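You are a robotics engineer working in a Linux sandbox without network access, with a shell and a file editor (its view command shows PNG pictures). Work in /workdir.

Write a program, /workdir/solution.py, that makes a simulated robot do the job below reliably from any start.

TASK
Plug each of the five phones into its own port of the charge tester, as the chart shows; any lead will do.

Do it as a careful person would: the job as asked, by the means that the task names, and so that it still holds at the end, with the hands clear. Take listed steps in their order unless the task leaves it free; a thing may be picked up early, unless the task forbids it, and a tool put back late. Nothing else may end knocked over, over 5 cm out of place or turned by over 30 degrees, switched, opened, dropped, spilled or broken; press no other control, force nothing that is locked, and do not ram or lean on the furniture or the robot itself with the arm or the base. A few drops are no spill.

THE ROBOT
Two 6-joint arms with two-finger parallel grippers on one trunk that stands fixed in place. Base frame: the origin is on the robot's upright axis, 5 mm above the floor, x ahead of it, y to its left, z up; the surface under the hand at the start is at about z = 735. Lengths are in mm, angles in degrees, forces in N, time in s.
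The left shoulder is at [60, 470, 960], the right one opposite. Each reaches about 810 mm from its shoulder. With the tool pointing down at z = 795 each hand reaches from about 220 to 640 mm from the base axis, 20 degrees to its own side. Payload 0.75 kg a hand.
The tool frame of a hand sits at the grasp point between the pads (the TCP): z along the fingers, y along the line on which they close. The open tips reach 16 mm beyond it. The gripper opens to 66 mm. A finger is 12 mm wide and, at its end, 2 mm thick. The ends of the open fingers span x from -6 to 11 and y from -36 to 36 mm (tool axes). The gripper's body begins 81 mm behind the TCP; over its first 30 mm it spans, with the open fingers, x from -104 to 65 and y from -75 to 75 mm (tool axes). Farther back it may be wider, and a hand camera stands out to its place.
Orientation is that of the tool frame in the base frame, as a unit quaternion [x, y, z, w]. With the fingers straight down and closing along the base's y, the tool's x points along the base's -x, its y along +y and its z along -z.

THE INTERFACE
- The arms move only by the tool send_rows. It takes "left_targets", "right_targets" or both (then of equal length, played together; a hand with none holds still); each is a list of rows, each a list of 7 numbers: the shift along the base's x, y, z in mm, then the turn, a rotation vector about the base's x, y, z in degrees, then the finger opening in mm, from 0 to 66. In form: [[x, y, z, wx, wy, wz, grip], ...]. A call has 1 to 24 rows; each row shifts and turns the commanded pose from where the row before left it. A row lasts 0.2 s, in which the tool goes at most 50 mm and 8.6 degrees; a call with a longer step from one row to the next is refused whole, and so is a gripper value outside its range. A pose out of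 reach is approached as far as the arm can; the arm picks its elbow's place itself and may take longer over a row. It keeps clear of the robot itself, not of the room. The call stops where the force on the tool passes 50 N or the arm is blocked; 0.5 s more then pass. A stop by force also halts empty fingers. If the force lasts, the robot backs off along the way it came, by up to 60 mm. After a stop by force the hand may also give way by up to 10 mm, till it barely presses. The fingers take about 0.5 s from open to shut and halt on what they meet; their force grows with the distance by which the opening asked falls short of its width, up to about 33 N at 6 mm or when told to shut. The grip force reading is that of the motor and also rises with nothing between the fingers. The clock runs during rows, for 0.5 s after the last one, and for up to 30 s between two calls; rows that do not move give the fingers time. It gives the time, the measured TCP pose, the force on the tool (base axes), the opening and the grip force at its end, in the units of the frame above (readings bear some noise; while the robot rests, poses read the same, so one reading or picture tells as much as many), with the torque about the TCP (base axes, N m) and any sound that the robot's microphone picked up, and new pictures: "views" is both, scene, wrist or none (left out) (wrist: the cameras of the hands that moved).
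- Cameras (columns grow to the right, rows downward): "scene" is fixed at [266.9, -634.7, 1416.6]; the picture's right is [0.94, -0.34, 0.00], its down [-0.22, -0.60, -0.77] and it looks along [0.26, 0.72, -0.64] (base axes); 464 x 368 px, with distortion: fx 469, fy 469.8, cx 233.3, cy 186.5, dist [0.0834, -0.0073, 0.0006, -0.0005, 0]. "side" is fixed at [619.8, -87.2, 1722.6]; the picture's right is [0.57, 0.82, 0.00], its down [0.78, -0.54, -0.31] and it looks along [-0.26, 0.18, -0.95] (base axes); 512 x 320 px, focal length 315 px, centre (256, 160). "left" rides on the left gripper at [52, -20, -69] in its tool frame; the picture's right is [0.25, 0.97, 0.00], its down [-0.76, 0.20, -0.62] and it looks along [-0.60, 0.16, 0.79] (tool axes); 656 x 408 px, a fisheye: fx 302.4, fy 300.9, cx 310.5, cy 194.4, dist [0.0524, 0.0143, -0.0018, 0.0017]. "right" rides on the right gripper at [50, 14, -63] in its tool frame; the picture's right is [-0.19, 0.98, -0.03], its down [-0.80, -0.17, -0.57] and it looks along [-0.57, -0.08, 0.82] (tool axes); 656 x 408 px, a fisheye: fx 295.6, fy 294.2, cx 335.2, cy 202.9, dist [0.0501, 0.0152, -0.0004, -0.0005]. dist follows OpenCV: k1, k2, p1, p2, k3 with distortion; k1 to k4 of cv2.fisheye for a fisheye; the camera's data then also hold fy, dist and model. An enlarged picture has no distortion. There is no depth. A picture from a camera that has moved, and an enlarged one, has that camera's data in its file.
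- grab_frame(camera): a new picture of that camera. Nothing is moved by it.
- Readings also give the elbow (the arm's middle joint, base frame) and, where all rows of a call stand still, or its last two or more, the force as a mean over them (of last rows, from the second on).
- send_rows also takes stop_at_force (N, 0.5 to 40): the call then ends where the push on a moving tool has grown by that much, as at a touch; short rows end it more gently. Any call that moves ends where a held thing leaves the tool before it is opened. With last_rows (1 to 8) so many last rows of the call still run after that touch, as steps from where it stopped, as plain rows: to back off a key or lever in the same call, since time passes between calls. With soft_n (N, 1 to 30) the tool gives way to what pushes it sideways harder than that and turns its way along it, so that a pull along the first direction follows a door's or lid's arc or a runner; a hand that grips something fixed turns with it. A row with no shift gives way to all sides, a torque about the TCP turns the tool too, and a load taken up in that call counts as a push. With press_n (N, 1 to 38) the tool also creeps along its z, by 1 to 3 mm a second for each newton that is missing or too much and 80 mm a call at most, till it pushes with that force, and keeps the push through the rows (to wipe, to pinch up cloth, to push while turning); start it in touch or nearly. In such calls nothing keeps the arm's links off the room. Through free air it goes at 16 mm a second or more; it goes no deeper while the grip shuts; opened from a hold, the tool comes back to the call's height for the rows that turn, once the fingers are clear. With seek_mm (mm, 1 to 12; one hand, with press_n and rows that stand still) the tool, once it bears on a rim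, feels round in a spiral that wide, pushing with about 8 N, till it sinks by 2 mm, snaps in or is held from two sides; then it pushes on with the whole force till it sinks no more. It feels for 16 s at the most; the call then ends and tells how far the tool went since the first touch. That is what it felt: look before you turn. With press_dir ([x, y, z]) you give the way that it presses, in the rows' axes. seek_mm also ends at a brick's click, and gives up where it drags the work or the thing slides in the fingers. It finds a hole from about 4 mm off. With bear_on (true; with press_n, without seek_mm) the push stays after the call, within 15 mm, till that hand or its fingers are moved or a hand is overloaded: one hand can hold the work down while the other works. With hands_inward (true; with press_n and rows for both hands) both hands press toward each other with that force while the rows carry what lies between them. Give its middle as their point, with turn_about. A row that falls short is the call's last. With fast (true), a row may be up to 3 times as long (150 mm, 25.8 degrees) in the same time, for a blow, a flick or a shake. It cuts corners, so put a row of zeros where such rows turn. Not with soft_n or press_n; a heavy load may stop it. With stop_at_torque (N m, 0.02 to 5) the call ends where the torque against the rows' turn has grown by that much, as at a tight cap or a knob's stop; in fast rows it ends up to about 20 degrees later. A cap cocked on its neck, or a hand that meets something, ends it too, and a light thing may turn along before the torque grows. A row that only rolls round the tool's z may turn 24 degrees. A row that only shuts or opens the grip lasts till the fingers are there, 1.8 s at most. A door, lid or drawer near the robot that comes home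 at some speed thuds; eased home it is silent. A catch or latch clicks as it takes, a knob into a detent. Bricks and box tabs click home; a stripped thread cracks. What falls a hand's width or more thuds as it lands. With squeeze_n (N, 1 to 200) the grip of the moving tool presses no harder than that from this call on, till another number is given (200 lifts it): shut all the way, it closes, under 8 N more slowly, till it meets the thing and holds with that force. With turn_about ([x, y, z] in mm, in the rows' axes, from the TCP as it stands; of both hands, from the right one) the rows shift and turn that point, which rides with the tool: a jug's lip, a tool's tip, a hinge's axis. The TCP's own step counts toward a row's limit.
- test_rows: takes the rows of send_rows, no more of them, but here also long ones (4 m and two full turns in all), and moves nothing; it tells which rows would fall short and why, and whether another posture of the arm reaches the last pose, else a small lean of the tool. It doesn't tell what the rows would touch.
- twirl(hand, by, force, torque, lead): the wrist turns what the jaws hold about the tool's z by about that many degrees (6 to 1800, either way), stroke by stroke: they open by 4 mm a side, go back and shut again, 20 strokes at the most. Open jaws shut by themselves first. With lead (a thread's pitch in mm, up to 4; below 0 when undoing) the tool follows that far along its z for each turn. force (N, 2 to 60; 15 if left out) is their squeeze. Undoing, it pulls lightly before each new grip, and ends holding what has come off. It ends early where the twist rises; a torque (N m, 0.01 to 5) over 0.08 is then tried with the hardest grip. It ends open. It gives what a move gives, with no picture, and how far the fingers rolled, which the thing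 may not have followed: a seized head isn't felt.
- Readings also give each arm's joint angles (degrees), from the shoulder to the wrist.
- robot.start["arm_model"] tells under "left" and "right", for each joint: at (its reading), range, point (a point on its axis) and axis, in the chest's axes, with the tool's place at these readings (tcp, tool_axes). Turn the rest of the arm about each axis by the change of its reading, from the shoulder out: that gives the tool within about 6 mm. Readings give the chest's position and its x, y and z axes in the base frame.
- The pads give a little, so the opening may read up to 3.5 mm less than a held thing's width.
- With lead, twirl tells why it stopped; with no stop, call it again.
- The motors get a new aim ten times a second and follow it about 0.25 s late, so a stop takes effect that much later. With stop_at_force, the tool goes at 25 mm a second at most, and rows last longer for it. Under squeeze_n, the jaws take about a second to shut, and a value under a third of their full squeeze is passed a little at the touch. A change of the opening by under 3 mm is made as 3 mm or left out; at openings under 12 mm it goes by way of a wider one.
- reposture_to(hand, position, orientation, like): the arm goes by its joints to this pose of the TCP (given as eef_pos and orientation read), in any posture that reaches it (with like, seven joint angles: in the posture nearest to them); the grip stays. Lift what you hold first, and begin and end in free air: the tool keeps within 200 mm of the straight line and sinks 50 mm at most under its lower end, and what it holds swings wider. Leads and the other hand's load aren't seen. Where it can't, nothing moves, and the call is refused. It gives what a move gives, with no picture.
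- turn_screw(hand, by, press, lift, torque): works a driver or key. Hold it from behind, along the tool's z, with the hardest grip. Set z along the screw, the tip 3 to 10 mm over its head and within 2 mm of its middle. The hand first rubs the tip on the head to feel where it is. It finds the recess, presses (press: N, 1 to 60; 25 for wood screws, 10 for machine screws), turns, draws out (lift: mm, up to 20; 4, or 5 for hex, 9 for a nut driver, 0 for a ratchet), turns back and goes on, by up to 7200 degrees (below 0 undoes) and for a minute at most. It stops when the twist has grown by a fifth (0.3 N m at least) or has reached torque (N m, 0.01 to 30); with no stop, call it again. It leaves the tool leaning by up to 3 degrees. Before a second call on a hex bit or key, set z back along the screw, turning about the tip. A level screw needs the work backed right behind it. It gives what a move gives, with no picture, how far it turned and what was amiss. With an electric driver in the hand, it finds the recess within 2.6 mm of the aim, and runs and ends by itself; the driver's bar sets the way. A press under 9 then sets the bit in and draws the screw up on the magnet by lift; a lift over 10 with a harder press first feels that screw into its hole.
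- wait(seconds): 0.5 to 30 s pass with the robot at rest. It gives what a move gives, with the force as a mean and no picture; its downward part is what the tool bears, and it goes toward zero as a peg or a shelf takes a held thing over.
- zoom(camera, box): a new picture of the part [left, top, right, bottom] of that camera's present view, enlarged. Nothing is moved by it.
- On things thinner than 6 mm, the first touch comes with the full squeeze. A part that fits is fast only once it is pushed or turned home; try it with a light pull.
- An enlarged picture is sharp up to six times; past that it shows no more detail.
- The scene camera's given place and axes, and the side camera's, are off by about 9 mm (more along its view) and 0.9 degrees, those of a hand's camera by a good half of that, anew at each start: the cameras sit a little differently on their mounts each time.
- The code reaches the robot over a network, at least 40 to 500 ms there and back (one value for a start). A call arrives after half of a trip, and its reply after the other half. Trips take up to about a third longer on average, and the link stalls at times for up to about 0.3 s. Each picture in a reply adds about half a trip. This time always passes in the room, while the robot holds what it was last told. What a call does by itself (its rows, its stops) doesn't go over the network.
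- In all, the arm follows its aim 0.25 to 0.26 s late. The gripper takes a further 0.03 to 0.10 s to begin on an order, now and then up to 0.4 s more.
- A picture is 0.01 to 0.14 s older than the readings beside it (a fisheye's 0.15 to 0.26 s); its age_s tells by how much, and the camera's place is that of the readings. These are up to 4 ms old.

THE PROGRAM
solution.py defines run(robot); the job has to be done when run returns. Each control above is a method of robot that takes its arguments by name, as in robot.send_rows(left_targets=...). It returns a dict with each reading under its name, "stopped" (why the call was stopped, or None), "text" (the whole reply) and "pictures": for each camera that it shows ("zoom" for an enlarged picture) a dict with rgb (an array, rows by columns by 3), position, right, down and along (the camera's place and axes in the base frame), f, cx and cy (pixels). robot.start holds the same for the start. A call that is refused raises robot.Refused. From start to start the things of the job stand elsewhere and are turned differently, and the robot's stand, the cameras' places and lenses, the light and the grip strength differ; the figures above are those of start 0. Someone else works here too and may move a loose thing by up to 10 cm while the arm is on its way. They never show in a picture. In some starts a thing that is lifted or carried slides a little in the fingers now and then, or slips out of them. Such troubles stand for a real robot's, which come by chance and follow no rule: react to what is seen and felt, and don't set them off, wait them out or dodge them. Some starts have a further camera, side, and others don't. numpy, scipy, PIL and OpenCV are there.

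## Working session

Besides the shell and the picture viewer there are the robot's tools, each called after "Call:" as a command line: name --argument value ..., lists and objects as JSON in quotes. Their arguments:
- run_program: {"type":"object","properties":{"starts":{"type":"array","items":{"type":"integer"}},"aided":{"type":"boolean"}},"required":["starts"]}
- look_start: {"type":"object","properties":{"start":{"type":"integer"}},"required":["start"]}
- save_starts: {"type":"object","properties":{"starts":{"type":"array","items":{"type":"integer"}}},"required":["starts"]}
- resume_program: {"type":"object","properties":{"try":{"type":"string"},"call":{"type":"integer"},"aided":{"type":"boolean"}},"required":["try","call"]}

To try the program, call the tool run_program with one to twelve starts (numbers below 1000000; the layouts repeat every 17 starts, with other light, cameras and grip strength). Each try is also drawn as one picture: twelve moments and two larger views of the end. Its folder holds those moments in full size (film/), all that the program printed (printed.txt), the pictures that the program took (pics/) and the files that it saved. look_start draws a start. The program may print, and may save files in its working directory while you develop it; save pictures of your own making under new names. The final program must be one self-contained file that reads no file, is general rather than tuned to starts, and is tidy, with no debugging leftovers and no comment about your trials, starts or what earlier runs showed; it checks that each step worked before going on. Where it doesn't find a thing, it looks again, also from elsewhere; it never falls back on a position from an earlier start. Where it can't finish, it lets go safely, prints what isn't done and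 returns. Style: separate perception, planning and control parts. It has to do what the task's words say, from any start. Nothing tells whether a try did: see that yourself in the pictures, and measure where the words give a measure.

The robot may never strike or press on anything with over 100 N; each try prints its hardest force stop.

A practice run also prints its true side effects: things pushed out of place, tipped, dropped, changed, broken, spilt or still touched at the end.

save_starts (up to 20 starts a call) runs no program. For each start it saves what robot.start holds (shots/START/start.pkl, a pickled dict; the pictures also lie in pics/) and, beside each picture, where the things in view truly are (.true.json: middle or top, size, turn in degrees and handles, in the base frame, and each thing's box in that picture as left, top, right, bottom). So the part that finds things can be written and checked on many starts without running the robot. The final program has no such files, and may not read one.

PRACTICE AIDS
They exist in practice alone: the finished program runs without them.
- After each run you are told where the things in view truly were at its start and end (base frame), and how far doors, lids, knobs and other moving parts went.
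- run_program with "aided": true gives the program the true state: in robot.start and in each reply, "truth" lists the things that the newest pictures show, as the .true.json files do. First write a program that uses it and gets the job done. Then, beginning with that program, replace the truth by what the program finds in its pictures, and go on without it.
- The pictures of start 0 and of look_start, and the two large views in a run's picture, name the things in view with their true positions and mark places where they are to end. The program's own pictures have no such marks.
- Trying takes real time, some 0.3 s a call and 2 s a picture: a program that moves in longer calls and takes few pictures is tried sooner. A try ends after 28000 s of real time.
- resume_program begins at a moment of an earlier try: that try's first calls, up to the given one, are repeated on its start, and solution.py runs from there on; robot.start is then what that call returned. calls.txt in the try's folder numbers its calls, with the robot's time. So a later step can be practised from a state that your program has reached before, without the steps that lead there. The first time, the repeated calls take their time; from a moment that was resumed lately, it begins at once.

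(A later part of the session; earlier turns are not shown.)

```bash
from dataclasses import dataclass, replace
''')
sub('src/a_geometry.py','''    """A step did not work."""
''','''    """A step did not work."""


class NotThere(Trouble):
    """A closer look does not show what was seen from afar."""
''')
E
cat > dev/debug.py <<'E'


# ---- debugging layer
import pickle, time, traceback, sys
np.set_printoptions(precision=2, suppress=True, linewidth=220)
LOG = []
def nview(): return sum(l['kind'] == 'view' for l in LOG)
def truth_near(p):
    T=[t for t in SPY.truth or [] if 'plug' in t['name']]
    if not T: return ''
    t=min(T,key=lambda t:np.linalg.norm(np.array(t['centre'])-p)); return t['name'][:4],t['centre'],t['yaw']+90,t['tilt']
def hook(owner, name):
    def deco(f):
        if owner is None:
            old = globals()[name]; globals()[name] = lambda *a, **k: f(old, *a, **k)
        else:
            old = getattr(owner, name); setattr(owner, name, lambda *a, **k: f(old, *a, **k))
    return deco
@hook(Arm, 'send')
def _(old, self, rows, **k):
    try: return old(self, rows, **k)
    finally: LOG.append(dict(kind='send', h=self.name, q=self.angles.copy(), aim=self.aim, width=self.width, snap=self.snapped))
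@hook(Arm, 'look')
def _(old, self, place, half):
    v = old(self, place, half); v.index = nview()
    LOG.append(dict(kind='view', h=self.name, q=self.angles.copy(), png=cv2.imencode('.jpg', v.rgb.astype(np.uint8), [cv2.IMWRITE_JPEG_QUALITY, 97, cv2.IMWRITE_JPEG_SAMPLING_FACTOR, cv2.IMWRITE_JPEG_SAMPLING_FACTOR_444])[1], f=v.focal, c=v.centre,
                    camera=v.camera, tool=v.tool, width=self.width, tag=sys._getframe(2).f_code.co_name, truth=SPY.truth, place=np.array(place), index=v.index, call=SPY.calls))
    return v
def logfit(what, v, plug, frame, **k): LOG.append(dict(kind='fit', what=what, view=v.index, k=plug.kind.name, col=plug.colour, frame=frame.copy(), scale=plug.scale, **k))
def rel(a, b): return difference(inverse(a) @ b, np.eye(4))
@hook(None, 'find_plugs')
def _(old, v, *a):
    P = old(v, *a)
    for p in P: logfit('top', v, p, p.frame, text='%s %.2f' % (p.colour[:3], p.merit), merit=p.merit)
    print('  top', v.index, ' '.join('%s-%s:%.2f' % (p.colour[:3], p.kind.name[0], p.merit) for p in P)); return P
@hook(None, 'fit_plug')
def _(old, views, opening, plug, frame, spread):
    fit = old(views, opening, plug, frame, spread); SPY.fits.append(fit)
    if sys._getframe(2).f_code.co_name == 'sight':
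        logfit('lying', views[-1], plug, fit.frame, text='%.2f' % fit.quality, q=fit.quality); print('   lying', views[-1].index, 'q %.2f s %.3f' % (fit.quality, fit.scale), rel(frame, fit.frame))
    return fit
@hook(None, 'find_held_plug')
def _(old, v, opening, plug, hold):
    SPY.fits = []; h = old(v, opening, plug, hold); q = max(f.quality for f in SPY.fits)
    logfit('held', v, plug, v.tool @ (hold if h is None else h), prior=v.tool @ hold, text='%.2f' % q, q=q)
    print('   held', v.index, 'q %.2f/%d' % (q, len(SPY.fits)), None if h is None else rel(hold, h), truth_near(v.tool[:3, 3])); return h
@hook(None, 'find_seated_plug')
def _(old, v, socket, scale):
    fit = old(v, socket, scale); home = socket.frame @ pose((-socket.kind.plug.half[0] * scale, 0, 0))
    logfit('seated', v, Plug(socket.kind, str(socket.lead), home, scale), fit.frame if fit else home, home=home)
    print('   seat', v.index, socket.name, fit and 'q %.2f %s' % (fit.quality, rel(home, fit.frame)[:3])); return fit
@hook(Grasp, 'land')
def _(old, g):
    try: old(g)
    finally: print('   landed %.1f' % (apply(g.arm.tool, CORNER)[2] - g.rig.table), 'miss', (inverse(g.plug.frame)[:3, :3] @ (apply(g.arm.tool, CORNER) - apply(g.pinch.landing(g.rig.table), CORNER)))[:2], 'plug z %.1f' % (g.plug.place[2] - g.plug.half[2] - g.rig.table))
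@hook(Grasp, 'close')
def _(old, g):
    try: old(g)
    finally: print('   width', g.arm.width, 'excess %.2f' % (g.arm.width + PAD_GIVE - g.pinch.width))
@hook(Insertion, 'sight')
def _(old, s):
    m = s.mouth.copy(); r = old(s); print('   mouth', r, rel(m, s.mouth)[:3]); return r
@hook(Insertion, 'touch')
def _(old, s):
    SPY.ins = s; SPY.trail = []; t = old(s); print('   touch aim', (inverse(s.mouth) @ t @ s.tip)[1:3, 3], ' '.join(SPY.trail)); SPY.trail = []; return t
@hook(Insertion, 'press')
def _(old, s, *a):
    SPY.ins = s; SPY.trail = []; r = None
    try: r = old(s, *a); return r
    finally: print('   press', r, ' '.join(SPY.trail)); SPY.ins = None
@hook(Glide, 'advance')
def _(old, g, *a, **k):
    old(g, *a, **k)
    if SPY.ins: SPY.trail.append(('%dN' % k['force'] if k.get('force') else '') + '(%.1f %.1f %.1f)' % tuple(SPY.ins.offset) + '*' * g.arm.snapped)
@hook(Job, 'carry_out')
def _(old, job, s):
    p = s.pinch; SPY.ins = None
    print('STEP', job.steps, 'call', SPY.calls, p.plug, 'at', p.plug.place[:2].round(), round(heading_of(p.plug.frame)), s.arm.name, p.part, round(p.along), 'lean', p.lean * p.facing, 'gaps', p.gaps.round(1), 'cost %.1f' % s.cost, '->',
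          s.socket.name if s.rest is None else 'REST %s %d' % (s.rest[:2, 3].round(), heading_of(s.rest)))
    old(job, s)
class Spy:
    def __init__(s, robot): s.robot = robot; s.start = robot.start; s.Refused = robot.Refused; s.truth = robot.start.get('truth'); s.last = robot.start; s.calls = 0; s.ins = None; s.fits = []
    def __getattr__(s, name):
        def call(**k):
            r = getattr(s.robot, name)(**k); s.calls += 1
            if r.get('truth'): s.truth = r['truth']
            if 'left_eef_pos' in r: s.last = r
            extra = [l for l in r['text'].split('\n') if name not in ('zoom', 'grab_frame') and not l.startswith(('t:', 'left_', 'right_', 'chest', 'stops so')) and 'joints allow' not in l and l != 'heard: snap']
            if extra: print('   [call %d]' % s.calls, extra)
            return r
        return call
def run(robot):
    global SPY
    SPY = Spy(robot); t = time.time()
    try: body(SPY)
    except Exception: traceback.print_exc(file=sys.stdout)
    finally: pickle.dump(({k: v for k, v in robot.start.items() if k != 'pictures'}, LOG), open('log.pkl', 'wb'))
    print('calls', SPY.calls, 'real %.0f cpu %.0f sim %.0f' % (time.time() - t, time.process_time(), SPY.last['t']))
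    print(' ' * 3000)
E
cat > dev/e12.py <<'E'
def body(robot):
    arms=[Arm(robot,'left'),Arm(robot,'right')]
    for a in arms: a.park()
    job=Job(arms); rig=job.rig
    print('rig',rig.values[:7],'table %.1f'%rig.table,'chart',[int(apply(inverse(rig.frame),p.frame[:3,3])[1]) for _,p in job.pairs])
    LOG.append(dict(kind='rig',values=rig.values,errors=[a.model.errors for a in arms],mounts=[a.mount for a in arms]))
    job.finish()
    for a in arms: a.park()
    print('RESULT empty',[s.name for s in job.empty_sockets],'steps',job.steps,'sweeps',job.sweeps,[(a.lead,b.lead) for a,b in job.pairs])
E
./mk.sh e12; python3 --version
```

```text
1769 solution.py
Python 3.13.15
```

Call:
run_program --starts '[0,35,45]' --aided true

```text
start 0: the program ran to its end; ended at 1420 s after 666 calls; force stops 0; side effects: none; picture: runs/014_start0/film.png
truly, at the start (base frame, mm): white charging lead middle [319.0, 278.0, 737.0]; wide lead plug middle [456.0, 302.0, 739.0], turned -94.0 degrees; slim lead plug middle [438.0, 236.0, 739.0], turned -87.0 degrees; blue charging lead middle [314.0, 186.0, 737.0]; wide lead plug middle [450.0, 151.0, 739.0], turned -108.0 degrees; slim lead plug middle [419.0, 131.0, 739.0], turned -105.0 degrees; black charging lead middle [287.0, 105.0, 737.0]; wide lead plug middle [417.0, 48.0, 739.0], turned -138.0 degrees; slim lead plug middle [363.0, 27.0, 739.0], turned -78.0 degrees; teal charging lead middle [319.0, -62.0, 737.0]; wide lead plug middle [411.0, 17.0, 739.0], turned -76.0 degrees; slim lead plug middle [461.0, -53.0, 739.0], turned -90.0 degrees; purple charging lead middle [324.0, -180.0, 737.0]; wide lead plug middle [453.0, -175.0, 739.0], turned -100.0 degrees; slim lead plug middle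 [453.0, -193.0, 739.0], turned -86.0 degrees; cased phone middle [550.0, 232.0, 775.0], turned -82.0 degrees
truly, at the end (base frame, mm): white charging lead middle [329.0, 303.0, 745.0]; wide lead plug middle [453.0, 301.0, 739.0], turned -100.0 degrees; slim lead plug middle [458.0, 301.0, 775.0], turned -82.0 degrees; blue charging lead middle [370.0, 131.0, 744.0]; wide lead plug middle [486.0, 67.0, 777.0], turned -83.0 degrees; slim lead plug middle [474.0, 216.0, 740.0], turned -72.0 degrees; black charging lead middle [380.0, 47.0, 757.0]; wide lead plug middle [498.0, -28.0, 777.0], turned -83.0 degrees; slim lead plug middle [479.0, 141.0, 775.0], turned -81.0 degrees; teal charging lead middle [397.0, -122.0, 750.0]; wide lead plug middle [494.0, 3.0, 776.0], turned -82.0 degrees; slim lead plug middle [526.0, -211.0, 775.0], turned -83.0 degrees; purple charging lead middle [383.0, -101.0, 752.0]; wide lead plug middle [503.0, -59.0, 776.0], turned -82.0 degrees; slim lead plug middle [516.0, -131.0, 774.0], turned -82.0 degrees; cased phone middle [539.0, 312.0, 775.0], turned -82.0 degrees

start 35: the program ran to its end; ended at 2884 s after 1139 calls; force stops 1, the hardest at 50 N; side effects: none; picture: runs/014_start35/film.png
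truly, at the start (base frame, mm): white charging lead middle [283.0, 240.0, 745.0]; wide lead plug middle [398.0, 160.0, 747.0], turned -102.0 degrees; slim lead plug middle [330.0, 178.0, 745.0], turned -56.0 degrees; blue charging lead middle [365.0, 111.0, 743.0]; wide lead plug middle [504.0, 149.0, 746.0], turned -87.0 degrees; slim lead plug middle [481.0, 84.0, 745.0], turned -72.0 degrees; black charging lead middle [351.0, -79.0, 745.0]; wide lead plug middle [427.0, 22.0, 746.0], turned -62.0 degrees; slim lead plug middle [488.0, -53.0, 745.0], turned -99.0 degrees; teal charging lead middle [344.0, -146.0, 743.0]; wide lead plug middle [462.0, -86.0, 746.0], turned -73.0 degrees; slim lead plug middle [473.0, -129.0, 745.0], turned -73.0 degrees; purple charging lead middle [368.0, -258.0, 743.0]; wide lead plug middle [475.0, -204.0, 746.0], turned -34.0 degrees; slim lead plug middle [500.0, -249.0, 745.0], turned -78.0 degrees; cased phone middle [588.0, 153.0, 782.0], turned -90.0 degrees
truly, at the end (base frame, mm): white charging lead middle [414.0, 105.0, 764.0]; wide lead plug middle [501.0, -34.0, 784.0], turned -90.0 degrees; slim lead plug middle [504.0, 233.0, 782.0], turned -88.0 degrees; blue charging lead middle [388.0, 85.0, 757.0]; wide lead plug middle [496.0, 2.0, 783.0], turned -102.0 degrees; slim lead plug middle [505.0, 152.0, 781.0], turned -90.0 degrees; black charging lead middle [390.0, -13.0, 761.0]; wide lead plug middle [501.0, -99.0, 784.0], turned -90.0 degrees; slim lead plug middle [505.0, 72.0, 781.0], turned -90.0 degrees; teal charging lead middle [374.0, -88.0, 768.0]; wide lead plug middle [331.0, 27.0, 754.0], turned -35.0 degrees; slim lead plug middle [505.0, -199.0, 781.0], turned -103.0 degrees; purple charging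 lead middle [366.0, -130.0, 765.0]; wide lead plug middle [386.0, 7.0, 749.0], turned 98.0 degrees; slim lead plug middle [507.0, -283.0, 782.0], turned -91.0 degrees; screenless phone middle [529.0, -490.0, 759.0], turned -108.0 degrees

start 45: the program ran to its end; ended at 3497 s after 1251 calls; force stops 0; side effects: none; picture: runs/014_start45/film.png
truly, at the start (base frame, mm): white charging lead middle [443.0, 77.0, 746.0]; wide lead plug middle [542.0, 90.0, 747.0], turned -66.0 degrees; slim lead plug middle [572.0, 56.0, 747.0], turned -101.0 degrees; blue charging lead middle [362.0, 24.0, 745.0]; wide lead plug middle [468.0, -44.0, 747.0], turned -100.0 degrees; slim lead plug middle [459.0, -58.0, 746.0], turned -114.0 degrees; black charging lead middle [373.0, -105.0, 745.0]; wide lead plug middle [505.0, -112.0, 747.0], turned -103.0 degrees; slim lead plug middle [493.0, -155.0, 746.0], turned -103.0 degrees; teal charging lead middle [362.0, -224.0, 746.0]; wide lead plug middle [471.0, -173.0, 747.0], turned -61.0 degrees; slim lead plug middle [501.0, -233.0, 746.0], turned -85.0 degrees; purple charging lead middle [419.0, -290.0, 745.0]; wide lead plug middle [526.0, -360.0, 747.0], turned -142.0 degrees; slim lead plug middle [471.0, -410.0, 746.0], turned -177.0 degrees; cased phone middle [592.0, -422.0, 782.0], turned -102.0 degrees
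truly, at the end (base frame, mm): white charging lead middle [503.0, -13.0, 762.0]; wide lead plug middle [560.0, -162.0, 783.0], turned -103.0 degrees; slim lead plug middle [616.0, 99.0, 782.0], turned -101.0 degrees; blue charging lead middle [426.0, -47.0, 750.0]; wide lead plug middle [566.0, -132.0, 783.0], turned -103.0 degrees; slim lead plug middle [430.0, -134.0, 746.0], turned -118.0 degrees; black charging lead middle [418.0, -197.0, 753.0]; wide lead plug middle [548.0, -223.0, 783.0], turned -102.0 degrees; slim lead plug middle [510.0, -107.0, 746.0], turned -73.0 degrees; teal charging lead middle [424.0, -239.0, 762.0]; wide lead plug middle [542.0, -254.0, 783.0], turned -102.0 degrees; slim lead plug middle [529.0, -327.0, 782.0], turned -102.0 degrees; purple charging lead middle [414.0, -319.0, 752.0]; wide lead plug middle [527.0, -361.0, 747.0], turned -143.0 degrees; slim lead plug middle [513.0, -406.0, 782.0], turned -102.0 degrees; cased phone middle [593.0, -422.0, 782.0], turned -102.0 degrees
```

```bash
cd /workdir && wc -l src/*.py dev/*.py && ls runs | tail -8
```

```text
   153 src/a_geometry.py
   267 src/b_vision.py
   174 src/c_model.py
   282 src/d_find.py
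   201 src/e_plan.py
   167 src/f_arm.py
   131 src/g_survey.py
   179 src/h_handle.py
   107 src/i_job.py
    46 dev/base.py
    49 dev/ctl.py
    99 dev/debug.py
    15 dev/e10.py
   107 dev/e11.py
     9 dev/e12.py
    17 dev/e2.py
    26 dev/e3.py
    35 dev/e4.py
    25 dev/e5.py
    27 dev/e6.py
    35 dev/e7.py
    32 dev/e8.py
    17 dev/e9.py
    25 dev/kin.py
  2225 total
012_start40
012_start41
012_start45
013_start0
013_start35
014_start0
014_start35
014_start45
```

```bash
cd /workdir && wc runs/014_start*/printed.txt && cat src/h_handle.py src/i_job.py
```

```text
  220  2145 15344 runs/014_start0/printed.txt
  439  5057 30102 runs/014_start35/printed.txt
  477  5377 33316 runs/014_start45/printed.txt
 1136 12579 78762 total
# ======================================================================================================================
# Control: handling a plug
# ======================================================================================================================

PAD_GIVE = 1.15


class Grasp:
    """Takes a plug off the table and keeps track of its pose in the fingers."""

    def __init__(self, arm, rig, pinch):
        self.arm, self.rig, self.pinch, self.plug = arm, rig, pinch, pinch.plug
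        self.hold = None

    def sight(self, views, spread):
        views.append(self.arm.look(self.plug.place, 80))
        fit = fit_plug(views, self.arm.width, self.plug, self.plug.frame, spread)
        if fit.quality < 0.33:
            raise NotThere(f"the {self.plug} is not where it was seen")
        self.plug.frame = fit.frame

    def land(self):
        """Set the open fingers down on the table to either side of the plug."""
        arm, table, views = self.arm, self.rig.table, []
        arm.opening = self.pinch.opening
        arm.move(raised(self.pinch.landing(table), 80), raised(self.pinch.landing(table), 50))
        self.sight(views, [3, 3, 0.5, 2, 2, 4, 0.005])
        glide = Glide(arm, (0, 0, -1))
        glide.back_off(self.pinch.landing(table), 30)
        glide.advance(self.pinch.landing(table), -17)
        glide.correct(0.8)
        self.sight(views, [1, 1, 1, 3, 3, 1, 0.005])
        landing = self.pinch.landing(table)
        glide.advance(landing, -11, rows=3)
        glide.correct(0.5)
        glide.advance(landing, 1.2)
        if apply(arm.tool, CORNER)[2] > max(table + 2.5, self.plug.place[2] + 0.5):
            raise Trouble(f"a finger did not get down beside the {self.plug}")

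    def close(self):
        self.arm.grip(0)
        excess = self.arm.width + PAD_GIVE - self.pinch.width
        if not -2 < excess < (0.8 if self.pinch.part == "body" else 1.8):
            raise Trouble(f"the fingers closed to {self.arm.width} mm, which is not the {self.plug}")
        if self.plug.kind is SLIM and self.pinch.part == "body":
            self.rig.slim_scales += [(self.arm.width + PAD_GIVE) / (2 * SLIM.plug.half[1])] * 2
            self.plug.scale = self.rig.scale(SLIM)
        seen = inverse(self.arm.tool) @ self.plug.frame
        pitch = -np.degrees(np.arcsin(self.plug.frame[2, 0]))
        self.hold = inverse(self.pinch.tool(np.eye(4))) @ pose(turn=(0, pitch, 0))
        self.hold[[0, 2], 3] = seen[[0, 2], 3]

    def lift(self):
        """Draw the plug out from under whatever hangs over it, and raise it."""
        behind = apply(inverse(self.rig.frame), self.plug.place)[0]
        drawn = pose(-self.rig.frame[:3, 0] * max(behind + 60, 10)) @ self.arm.tool
        self.arm.move(raised(self.arm.tool, 5), raised(drawn, 12), raised(drawn, 58), step=12)

    def take(self):
        self.land()
        self.close()
        self.lift()

    def check(self, view):
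        """See how the plug lies in the fingers now."""
        hold = find_held_plug(view, self.arm.width, self.plug, self.hold)
        if hold is None or self.arm.width < self.pinch.width - 3.5:
            raise Trouble(f"the {self.plug} has slipped in the fingers")
        self.hold = hold

    def lay_down(self, rest):
        down = raised(self.pinch.tool(rest), 1.5)
        self.arm.move(raised(down, 56), step=18)
        self.arm.move(down, step=8)
        self.plug.frame = rest

    def let_go(self):
        arm = self.arm
        if arm.opening == 0:
            arm.grip(max(arm.width, self.pinch.width) + 7)
        self.hold = None
        back = -arm.tool[:3, 2]
        arm.send([(*back * 8, 0, 0, 0)] * 3 + [(*back * 6 + (0, 0, 12), 0, 0, 0)] * 3 + [np.zeros(6)] * 2)


class Insertion:
    """Finds a socket's mouth with the nose of a held plug, and presses the plug home."""
    OFFSETS = grid(np.arange(-3, 3.1, 0.2), np.arange(-3, 3.1, 0.2))
    CATCH = 0.95

    def __init__(self, grasp, socket):
        self.grasp, self.arm, self.socket = grasp, grasp.arm, socket
        self.mouth, self.touched = socket.frame.copy(), False
        self.length = socket.kind.plug.nose[0] * grasp.plug.scale
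        self.glide = Glide(self.arm, socket.frame[:3, 0], self.tip[:3, 3])
        self.odds = (1 + (self.OFFSETS ** 2 / (0.8, 1.2)).sum(1)) ** -3.0

    @property
    def tip(self):
        return self.grasp.hold @ pose((self.socket.kind.plug.reach * self.grasp.plug.scale, 0, 0))

    @property
    def offset(self):
        """Where the nose's tip is, seen from the mouth."""
        return (inverse(self.mouth) @ self.arm.tool @ self.tip)[:3, 3]

    def tool_at(self, *offset):
        return self.mouth @ pose(offset) @ inverse(self.tip)

    def lookout(self):
        """The tool's pose from which the camera sees most of the socket between the fingers."""
        rim = apply(self.mouth, self.socket.kind.rim.lines[0] * 1.5)
        return min((self.tool_at(-15, aside, -2) for aside in range(-9, 10)),
                   key=lambda tool: Fingers(self.arm.width).hide(self.arm.mount[:3, 3], apply(inverse(tool), rim)).sum())

    def sight(self):
        """Measure the plug and the mouth in one picture. A phone may have slid along its rack."""
        view = self.arm.look(apply(self.arm.tool @ self.grasp.hold, (5, 0, 1)), 60)
        self.grasp.check(view)
        fit = find_socket(view, replace(self.socket, frame=self.mouth), self.grasp.plug.scale, self.arm.width, 1.5, 0.45)
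        if fit and self.socket.kind is SLIM and (self.touched or abs(fit.place[2] - self.mouth[2, 3]) > 0.9):
            self.mouth[:3, 3] = view.on_level(view.project(fit.place), self.mouth[2, 3])
        elif fit:
            self.mouth[:3, 3] = fit.place
        return fit is not None

    def catches(self, offset):
        return 1 / (1 + (np.abs(self.OFFSETS - offset).max(1) / self.CATCH) ** 6)

    def touch(self):
        """Set the nose on the spot where the mouth most likely is."""
        aim = max(self.OFFSETS, key=lambda offset: self.catches(offset) @ self.odds)
        target = self.tool_at(0, *aim)
        self.glide.back_off(target, 16)
        for distance, share in ((-8, 0.8), (-3.5, 0.5)):
            self.glide.advance(target, distance)
            self.glide.correct(share)
        self.glide.advance(target, 1.5)
        self.touched = True
        return target

    def press(self, target, least):
        """Push on, the harder the deeper the nose is, until the plug snaps home. Tells whether it did."""
        slack = max(0, apply(inverse(self.mouth), self.socket.frame[:3, 3])[0])
        force, (depth, *entry) = 2, self.offset
        while not self.arm.snapped and force <= max(least, np.interp(depth - slack, (1, 2.4, 2.8), (6, 10, 32))):
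            self.glide.advance(target, depth + 2.5, force=force)
            gain, depth = self.offset[0] - depth, self.offset[0]
            force += 4 * (gain < 1.2)
            if depth > slack + self.length + 6 or np.abs(self.offset[1:] - entry).max() > 3:
                break
        home = self.arm.snapped or (force > 30 and depth > slack + self.length - 1)
        if self.arm.snapped:
            self.glide.advance(target, depth + 1, rows=2, force=force + 2)
        self.odds *= 1 - 0.85 * self.catches(self.offset[1:])
        self.glide.advance(target, self.offset[0])
        return home

    def carry_out(self):
        self.arm.move(self.tool_at(-38, 0, 22), step=18)
        self.arm.move(raised(self.lookout(), 12), self.lookout(), step=10)
        self.sight()
        for attempt in range(9):
            target = self.touch()
            if self.press(target, 14 if attempt % 3 == 2 else 0):
                return
            self.glide.back_off(target, 4, rows=8)
            self.arm.move(self.tool_at(-12, 0, 0), self.lookout(), step=4)
            self.sight()
        raise Trouble(f"the {self.grasp.plug} does not go into {self.socket.name}")


def sight_seat(arm, rig, socket):
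    """The fit of the plug in a socket, or None."""
    place = apply(socket.frame, (-15, 0, 0))
    face(arm, place, heading_of(socket.frame), 25, 50, 20)
    return find_seated_plug(arm.look(place, 70), socket, rig.scale(socket.kind))


# ======================================================================================================================
# The job
# ======================================================================================================================

class Job:
    MOST_STEPS = 60

    def __init__(self, arms):
        self.arms = arms
        self.rig, colours = survey(arms)
        order = match_colours(sight_chart(arms, self.rig), [colours[phone] for phone in self.rig.phones])
        self.pairs = [(port, self.rig.phones[index]) for port, index in zip(self.rig.ports, order)]
        for port, phone in self.pairs:
            phone.name = f"the phone for {port.name}"
        self.bench = Bench(self.rig)
        self.planner = Planner(arms, self.rig, self.bench, self.pairs)
        self.steps = self.sweeps = 0

    @property
    def empty_sockets(self):
        return [socket for pair in self.pairs for socket in pair if not socket.lead]

    def use(self, arm):
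        for other in self.arms:
            if other is not arm and not other.parked:
                other.park()
        return arm

    def look_at(self, place, height=270):
        arm = self.use(self.planner.arms_for(place)[0])
        arm.opening = 66
        place = np.r_[place[:2], self.rig.table]
        self.bench.take_in(look_down(arm, place, height, 120), arm.width, place)

    def sweep(self):
        """Look over the table before the rig, each time from other places."""
        behind, first, height = ((-85, 10, 290), (-170, 60, 290), (-50, 50, 230), (-130, -40, 240))[self.sweeps % 4]
        self.sweeps += 1
        for across in np.arange(self.rig.span[0] + first, self.rig.span[1] + 60, 120):
            self.look_at(apply(self.rig.frame, (behind, across, 0)), height)

    def next_step(self):
        """The best step, planned on new pictures of the places that it touches."""
        while step := self.planner.next_step():
            places = [step.pinch.plug.place] + ([] if step.rest is None else [step.rest[:3, 3]])
            stale = [place for place in places if not self.bench.is_fresh(place)]
            if not stale:
                break
            self.look_at(stale[0])
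        return step

    def put_back(self, grasp, socket):
        """Lay a plug that is still in the fingers on a free spot."""
        if grasp.hold is not None and grasp.arm.width > 2:
            grasp.arm.send([(*self.rig.frame[:3, 0] * -3, 0, 0, 0)] * 8 + [np.zeros(6)] * 2)
            grasp.plug.frame = grasp.arm.tool @ grasp.hold
            for _, rest in self.planner.resting_places(grasp.plug, socket):
                if grasp.arm.model.reaches(raised(grasp.pinch.tool(rest), 60), grasp.pinch.tool(rest)):
                    return grasp.lay_down(rest)

    def carry_out(self, step):
        arm, plug = self.use(step.arm), step.pinch.plug
        grasp = Grasp(arm, self.rig, step.pinch)
        self.steps += 1
        self.bench.watched.clear()
        try:
            grasp.take()
            if step.rest is None:
                Insertion(grasp, step.socket).carry_out()
            else:
                grasp.lay_down(step.rest)
                self.planner.failures[str(plug), step.pinch.part] += 0.3
        except Trouble as trouble:
            print(f"Trying anew, since {trouble}.")
            self.planner.failures[str(plug), step.pinch.part] += 1
            if isinstance(trouble, NotThere):
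                self.bench.mistaken.append(plug.place)
            with contextlib.suppress(Trouble):
                self.put_back(grasp, step.socket)
            grasp.let_go()
            arm.park()
        else:
            grasp.let_go()
            if step.rest is None and sight_seat(arm, self.rig, step.socket):
                step.socket.lead = plug.colour
                self.bench.candidates.remove(plug)

    def inspect(self):
        """Look at every plug that was put in, and take note of those that have come out."""
        for socket in sorted(self.rig.sockets, key=lambda socket: socket.frame[1, 3]):
            if socket.lead:
                arm = self.use(self.planner.arms_for(socket.frame[:3, 3])[0])
                if not sight_seat(arm, self.rig, socket):
                    socket.lead = None

    def finish(self):
        self.sweep()
        while self.empty_sockets and self.steps < self.MOST_STEPS and self.sweeps < 10:
            step = self.next_step()
            if step:
                self.carry_out(step)
            else:
                self.sweep()
            if not self.empty_sockets:
                self.inspect()
```

```bash
cd /workdir && cat src/e_plan.py src/f_arm.py
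```

```text
# ======================================================================================================================
# Planning
# ======================================================================================================================

LEANS = (28, 22, 34, 16, 38, 10)
BODY_GRIP = -3
SHIFT_COST, FAILURE_COST = 3, 2.5


@dataclass
class Pinch:
    """A way of taking a lying plug: where along it, how wide it is there and how the fingers stand."""
    plug: Plug
    part: str
    along: float
    width: float
    lean: float
    facing: int = 1

    def tool(self, frame):
        """The tool's pose while it holds the plug in a level pose."""
        return frame @ hand_pose((self.along, 0, -self.plug.half[2]), 90 - 90 * self.facing, self.lean)

    @property
    def gaps(self):
        """The free room for the fingers to the plug's left and right."""
        x, y, _ = self.plug.marks.T
        ahead = (x - self.along) * self.facing
        beside = y[(ahead > -1.5 - 7 * np.tan(np.radians(self.lean + 11))) & (ahead < 10.5)]
        return np.array([np.sort(np.r_[np.abs(beside[beside * side > 0]) - self.width / 2, [16] * 3])[2]
                         for side in (1, -1)])

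    @property
    def leeways(self):
        return np.clip((self.gaps - 2.5) / 2, 1.5, 5)

    @property
    def opening(self):
        return self.width + self.leeways.sum()

    def landing(self, table):
        """The tool's pose when the open fingers stand on the table."""
        flat = level((*self.plug.place[:2], table + self.plug.half[2]), heading_of(self.plug.frame))
        return self.tool(flat @ pose((0, self.leeways @ (0.5, -0.5), 0)))

    @property
    def risk(self):
        return np.interp(self.gaps, (1.5, 3.5, 5.5, 9), (8, 5, 1.3, 0)).sum()


def body_pinches(plug):
    return [Pinch(plug, "body", along, 2 * plug.half[1], lean) for along in (BODY_GRIP, -7, 0) for lean in LEANS]


def any_pinches(plug):
    x, y, _ = plug.half
    parts = (("body", 0, 2 * y), ("sleeve", -x - 7, 5.8), ("nose", x + 7, 2 * plug.kind.plug.nose[1] * plug.scale))
    return [Pinch(plug, part, middle - facing * (5 - lean / 12), width, lean, facing)
            for part, middle, width in parts for facing in (1, -1) for lean in (15, 0, 28, 37)]


def obstacles(rig):
    """Points on the fronts of the tester and the racks, and on the plugs in them."""
    across = np.arange(*rig.span, 6.0)
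    behind, height = rig.front(across)
    points = [apply(rig.frame, np.c_[behind, across, rig.table - rig.frame[2, 3] + height * part])
              for part in (0.1, 0.4, 0.7, 1)]
    return np.vstack(points + [apply(socket.frame, grid((-38, -24, -12), (-7, 0, 7), (-4, 4)))
                               for socket in rig.sockets if socket.lead])


def hand_is_clear(tool, opening, points):
    """Whether neither the fingers nor the gripper's body and camera touch any of some points."""
    fingers = Solid(np.vstack([grid(xs, (-opening / 2 - thick, opening / 2 + thick), (z,))
                               for xs, thick, z in (((-2, 8), 2, 16), ((-13, 14), 15, -14), ((-25, 25), 35, -81))]))
    body = Solid(grid((-104, 75), (-75, 75), (-75, -200)))
    points = apply(inverse(tool), points)
    return min(fingers.distance(points).min(), body.distance(points).min()) > 2


def raised(frame, height):
    return pose((0, 0, height)) @ frame


def distance_to_line(points, start, end):
    part = np.clip((points - start) @ (end - start) / np.sum((end - start) ** 2), 0, 1)
    return np.linalg.norm(points - start - np.outer(part, end - start), axis=1)


@dataclass
class Step:
    """Take a plug, and either plug it into a socket or lay it down in a better pose."""
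    cost: float
    arm: object
    pinch: Pinch
    socket: Socket
    rest: np.ndarray = None


class Planner:
    def __init__(self, arms, rig, bench, pairs):
        self.arms, self.rig, self.bench, self.pairs = arms, rig, bench, pairs
        self.failures = collections.Counter()

    def wishes(self):
        """The socket for each loose plug. A lead with one end in is bound; the others go where their way is short."""
        plugs = self.bench.loose_plugs()
        leads = {socket.lead: pair for pair in self.pairs for socket in pair if socket.lead}
        colours = sorted({colour for colour, _ in plugs} - set(leads))
        pairs = [pair for pair in self.pairs if pair not in leads.values()]

        def way(colour, socket):
            plug = plugs.get((colour, socket.kind)) or plugs.get((colour, WIDE)) or plugs[colour, SLIM]
            return np.sum((plug.place - socket.frame[:3, 3]) ** 2) - 1e6 * plug.merit

        costs = np.reshape([sum(way(colour, socket) for socket in pair) for colour in colours for pair in pairs],
                           (len(colours), len(pairs)))
        leads.update({colours[i]: pairs[j] for i, j in zip(*linear_sum_assignment(costs))})
        return [(plugs[colour, socket.kind], socket) for colour, pair in leads.items() for socket in pair
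                if (colour, socket.kind) in plugs]

    def price(self, pinch):
        return pinch.risk + FAILURE_COST * self.failures[str(pinch.plug), pinch.part]

    def arms_for(self, place):
        return sorted(self.arms, key=lambda arm: -arm.side * place[1])

    @functools.cache
    def serves(self, arm, socket, lean):
        home = socket.frame @ hand_pose((BODY_GRIP - 12, 0, -4), 0, lean)
        return arm.model.reaches(pose(-30 * socket.frame[:3, 0]) @ home, pose(3 * socket.frame[:3, 0]) @ home)

    def takers(self, pinches):
        """Each (arm, pinch) that can be carried out, the safest first."""
        points = obstacles(self.rig)
        for pinch in sorted(pinches, key=lambda pinch: round(2 * self.price(pinch))):
            landing = pinch.landing(self.rig.table)
            if hand_is_clear(landing, pinch.opening, points):
                for arm in self.arms_for(pinch.plug.place):
                    yield arm, pinch, functools.partial(arm.model.reaches, raised(landing, 80), landing)

    def plugging(self, plug, socket):
        for arm, pinch, in_reach in self.takers(body_pinches(plug)):
            if self.serves(arm, socket, pinch.lean) and in_reach():
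                return Step(self.price(pinch), arm, pinch, socket)
        return None

    def resting_places(self, plug, socket):
        """Level poses before the rig, each with how cluttered and how far out of the way it is; the best first."""
        rests = []
        ends = [other.frame[:3, 3] for other in self.rig.sockets if other.lead == plug.colour]
        for spot in apply(self.rig.frame, grid((-85, -110, -135, -160, -185), np.arange(*self.rig.span, 12.0), (0,))):
            spot[2] = self.rig.table + plug.half[2]
            way = np.linalg.norm(spot - plug.place)
            if 25 < way < 350 and all(np.linalg.norm(spot - end) < 350 for end in ends):
                near = self.bench.marks[np.abs(self.bench.marks - spot).max(1) < 45]
                for turn in (0, -20, 20, -45, 45, -80, 80, -120, 120):
                    rest = level(spot, heading_of(socket.frame) + turn)
                    x, y, _ = apply(inverse(rest), near).T
                    clutter = np.exp(-((x + 3) / 20) ** 4 - (y / 21) ** 4).sum()
                    rests.append((np.sqrt(clutter) / 2 + way / 80 + (turn / 40) ** 2, rest))
        return sorted(rests, key=lambda pair: pair[0])

    def can_plug_from(self, rest, plug, socket):
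        return any(self.serves(arm, socket, pinch.lean) and arm.model.reaches(
            *(pose(shift) @ pinch.tool(rest) for shift in ((5, -5 * arm.side, 80), (5, -5 * arm.side, 0))))
                   for arm in self.arms for pinch in body_pinches(plug)[:3])

    def shifting(self, plug, socket):
        """Lay a plug where it can be taken for plugging, or failing that, nearer to that."""
        rests = self.resting_places(plug, socket)
        good = list(itertools.islice((pair for pair in rests if self.can_plug_from(pair[1], plug, socket)), 60))
        for choices in (good, rests[::12]):
            for arm, pinch, in_reach in self.takers(any_pinches(plug)):
                for _, rest in choices if in_reach() else ():
                    if arm.model.reaches(pinch.landing(self.rig.table), raised(pinch.tool(rest), 60), pinch.tool(rest)):
                        return Step(SHIFT_COST + self.price(pinch), arm, pinch, socket, rest)
        return None

    def hindrance(self, plug, socket):
        """How much a plug's cord will be in the way of the loose plugs once it is plugged in."""
        others = np.reshape([other.place[:2] for other in self.bench.loose_plugs().values() if other is not plug], (-1, 2))
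        course = [socket.frame[:2, 3], apply(socket.frame, (-90, 0, 0))[:2], apply(plug.frame, (-170, 0, 0))[:2]]
        gaps = np.minimum(distance_to_line(others, *course[:2]), distance_to_line(others, *course[1:]))
        return 2 * np.exp(-(gaps / 28) ** 2).sum()

    def next_step(self):
        options = []
        for plug, socket in self.wishes():
            extra = self.hindrance(plug, socket) + 0.3 * (not self.bench.is_fresh(plug.place)) + 4 * (plug.merit < 0.38)
            step = self.plugging(plug, socket)
            if step:
                options.append((step.cost + extra, plug, socket, step))
            options.append((SHIFT_COST + min(map(self.price, any_pinches(plug))) + extra, plug, socket, None))
        for _, plug, socket, step in sorted(options, key=lambda option: option[0]):
            step = step or self.shifting(plug, socket)
            if step:
                return step
        return None


# ======================================================================================================================
# Control: one arm with its gripper and camera
# ======================================================================================================================

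def camera_pose(picture):
    frame = pose(picture["position"])
    frame[:3, :3] = Rotation.from_matrix(np.array([picture[key] for key in ("right", "down", "along")]).T).as_matrix()
    return frame


class Arm:
    """Moves a tool to true poses, making up for the sag and the friction of the soft joints."""
    STIFFNESS = np.radians([43, 265, 227, 78, 37, 10.4])
    FRICTION = np.array([0.135, 0.2, 0.48, 0.3, 0.26, 0.28])
    FRICTION_BY_LOAD = np.array([0, 0.08, 0, 0, 0, 0])
    SAG_BY_LOAD = np.array([0, 0.145, 0.15, 0.8, 0.3, 0])

    def __init__(self, robot, name):
        self.robot, self.name, self.side = robot, name, 1 if name == "left" else -1
        self.chain = Chain(robot.start["arm_model"][name], np.round(robot.start["chest position"]))
        self.model = TrueArm(self.chain)
        self.take_in(robot.start)
        self.command, self.opening, self.parked = self.reading, 66.0, False
        self.learnt = np.zeros((2, 6))
        self.lens = robot.grab_frame(camera=name)["pictures"][name]
        self.given_mount = self.mount = inverse(self.reading) @ camera_pose(self.lens)

    def take_in(self, reply):
        """Note the readings; the pose refines the joint angles, which are rounded coarsely."""
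        self.reading = pose(reply[self.name + "_eef_pos"])
        self.reading[:3, :3] = Rotation.from_quat(reply[self.name + "_orientation"]).as_matrix()
        angles = np.array(reply[self.name + "_joint angles"])[Chain.JOINTS]
        self.angles = self.refined(angles, self.reading)
        self.width = reply[self.name + "_gripper_width"]
        self.snapped = "snap" in reply["text"]

    def refined(self, angles, *readings):
        trust = len(readings) / np.repeat([0.12, 0.06], 3) ** 2
        error = np.mean([difference(reading, self.chain.forward(angles)) for reading in readings], 0)
        jacobian = self.chain.jacobian(angles)
        weighted = jacobian.T * trust
        return angles + np.linalg.solve(weighted @ jacobian + np.eye(6) / 0.03 ** 2, weighted @ error)

    @property
    def tool(self):
        return self.model.tool(self.angles)

    @property
    def aim(self):
        """The joint angles that the motors are told to hold."""
        aim = self.chain.solve(self.command, self.angles)
        return self.angles if aim is None else aim

    def lead(self, angles, direction):
        """How far each motor's aim has to lie ahead of its joint while that moves in a given direction."""
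        load = self.chain.weight(angles)
        friction = self.FRICTION + self.FRICTION_BY_LOAD * np.abs(load) + self.learnt[1]
        return direction * friction - self.SAG_BY_LOAD * load + self.learnt[0]

    def send(self, rows, **options):
        self.parked = False
        for first in range(0, len(rows), 24):
            part = [[*map(float, row), float(self.opening)] for row in rows[first:first + 24]]
            reply = self.robot.send_rows(**{self.name + "_targets": part}, **options)
            snapped = self.snapped and first > 0
            self.take_in(reply)
            self.snapped |= snapped
            if reply["stopped"]:
                self.command = self.chain.forward(self.angles + self.lead(self.angles, 0))
                raise Trouble(f"the {self.name} arm was stopped: {reply['stopped']}")
            for row in part:
                place = self.command[:3, 3] + row[:3]
                self.command = pose(turn=row[3:6]) @ self.command
                self.command[:3, 3] = place

    def drive(self, aims, rest=3):
        """Give the motors one aim after another, then let the arm settle."""
        frames = [self.command] + [self.chain.forward(aim) for aim in aims]
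        rows = []
        for before, after in zip(frames, frames[1:]):
            row = difference(after, before)
            count = int(max(np.linalg.norm(row[:3]) / 45, np.linalg.norm(row[3:]) / 8)) + 1
            rows += [row / count] * count
        self.send(rows + [np.zeros(6)] * rest)

    def move(self, *targets, step=25.0):
        """Go through true poses along straight lines, by so many mm a row."""
        path = self.model.path(self.angles, targets, step)
        if path is None:
            raise Trouble(f"the {self.name} arm cannot reach")
        aims, lead, before = [], self.aim - self.angles, self.angles
        travel = np.zeros(6)
        for angles in path:
            change = angles - before
            travel = np.where(change * travel > 0, travel + change, change)
            lead = np.where(np.abs(travel) > 0.03, self.lead(angles, np.sign(travel)), lead)
            aims.append(angles + lead)
            before = angles
        self.drive(aims)
        miss = np.clip(path[-1] - self.angles, -0.3, 0.3) * (np.abs(travel) > 0.3)
        self.learnt += 0.15 * np.array([miss, miss * np.sign(travel)])

    def grip(self, opening):
        self.opening = opening
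        self.send([np.zeros(6)] * 3)

    def park(self):
        """Rise, go aside and tell the robot the commanded pose afresh, since rows can only shift it."""
        rest = pose((340, self.side * 380, 1040)) @ DOWN
        self.send([(-5, self.side * 5, 25, 0, 0, 0)] * int(np.ceil((900 - self.tool[2, 3]) / 25)))
        if self.model.path(self.angles, [rest], 35):
            self.move(rest, step=35)
        self.take_in(self.robot.reposture_to(hand=self.name, position=rest[:3, 3].tolist(), orientation=[0, 1, 0, 0],
                                             like=self.robot.start[self.name + "_joint angles"]))
        self.command, self.parked = rest, True

    def look(self, place, half):
        """An enlarged view of the square round a place that spans 2 * half pixels of the fisheye picture."""
        x, y, z = apply(inverse(self.tool @ self.mount), place)
        angle = np.arctan2(np.hypot(x, y), z)
        bent = angle * np.polyval([*self.lens["dist"][::-1], 1], angle ** 2) * unit(np.array([x, y]))
        middle = bent * (self.lens["f"], self.lens["fy"]) + (self.lens["cx"], self.lens["cy"])
        u, v = (int(n) for n in np.clip(middle, half, np.array(self.lens["rgb"].shape[1::-1]) - half))
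        picture = self.robot.zoom(camera=self.name, box=[u - half, v - half, u + half, v + half])["pictures"]["zoom"]
        self.angles = self.refined(self.angles, camera_pose(picture) @ inverse(self.given_mount))
        return View(picture, self.tool @ self.mount, self.tool)



class Glide:
    """Advances a tool along a line. No joint rests or turns back on the way, so its friction stays taken up, and
    what the tool is off at one halt can be made up for on the way to the next."""
    LEAST_RATE = np.array([0.012, 0.015, 0.025, 0.04, 0.04, 0.04])

    def __init__(self, arm, way, spot=CORNER):
        self.arm, self.way, self.spot = arm, np.array(way, float), spot
        self.trim, self.push = np.zeros(6), np.zeros(6)

    def solve(self, target, distance):
        angles = self.arm.model.solve(pose(self.way * distance) @ target, self.arm.angles)
        if angles is None:
            raise Trouble(f"the {self.arm.name} arm cannot reach")
        return angles

    def run(self, target, distance, direction, rows, push):
        goal = self.solve(target, distance) + self.extra * min(distance, 0)
        aims = np.linspace(self.goal + self.push, goal + push, rows + 1)[1:]
        self.goal, self.push = goal, push
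        self.arm.drive(aims + self.arm.lead(goal, direction * self.signs) + self.trim)

    def back_off(self, target, distance, rows=4):
        """Take up a place so far short of a pose."""
        rates = self.solve(target, 0) - self.solve(target, -1)
        self.signs = np.where(rates < 0, -1, 1)
        self.extra = self.signs * np.maximum(self.LEAST_RATE - np.abs(rates), 0)
        self.goal = self.arm.angles
        self.run(target, -distance, -1, rows, 0)

    def advance(self, target, distance, rows=4, force=0):
        """Go on to so far beyond a pose, and push with a force (N) on what is met there."""
        torque = np.degrees(self.arm.chain.jacobian(self.arm.angles, self.spot)[:3]).T @ self.way * force / 1000
        self.run(target, distance, 1, rows, torque / Arm.STIFFNESS)

    def correct(self, share):
        self.trim += share * (self.goal - self.arm.angles)
```

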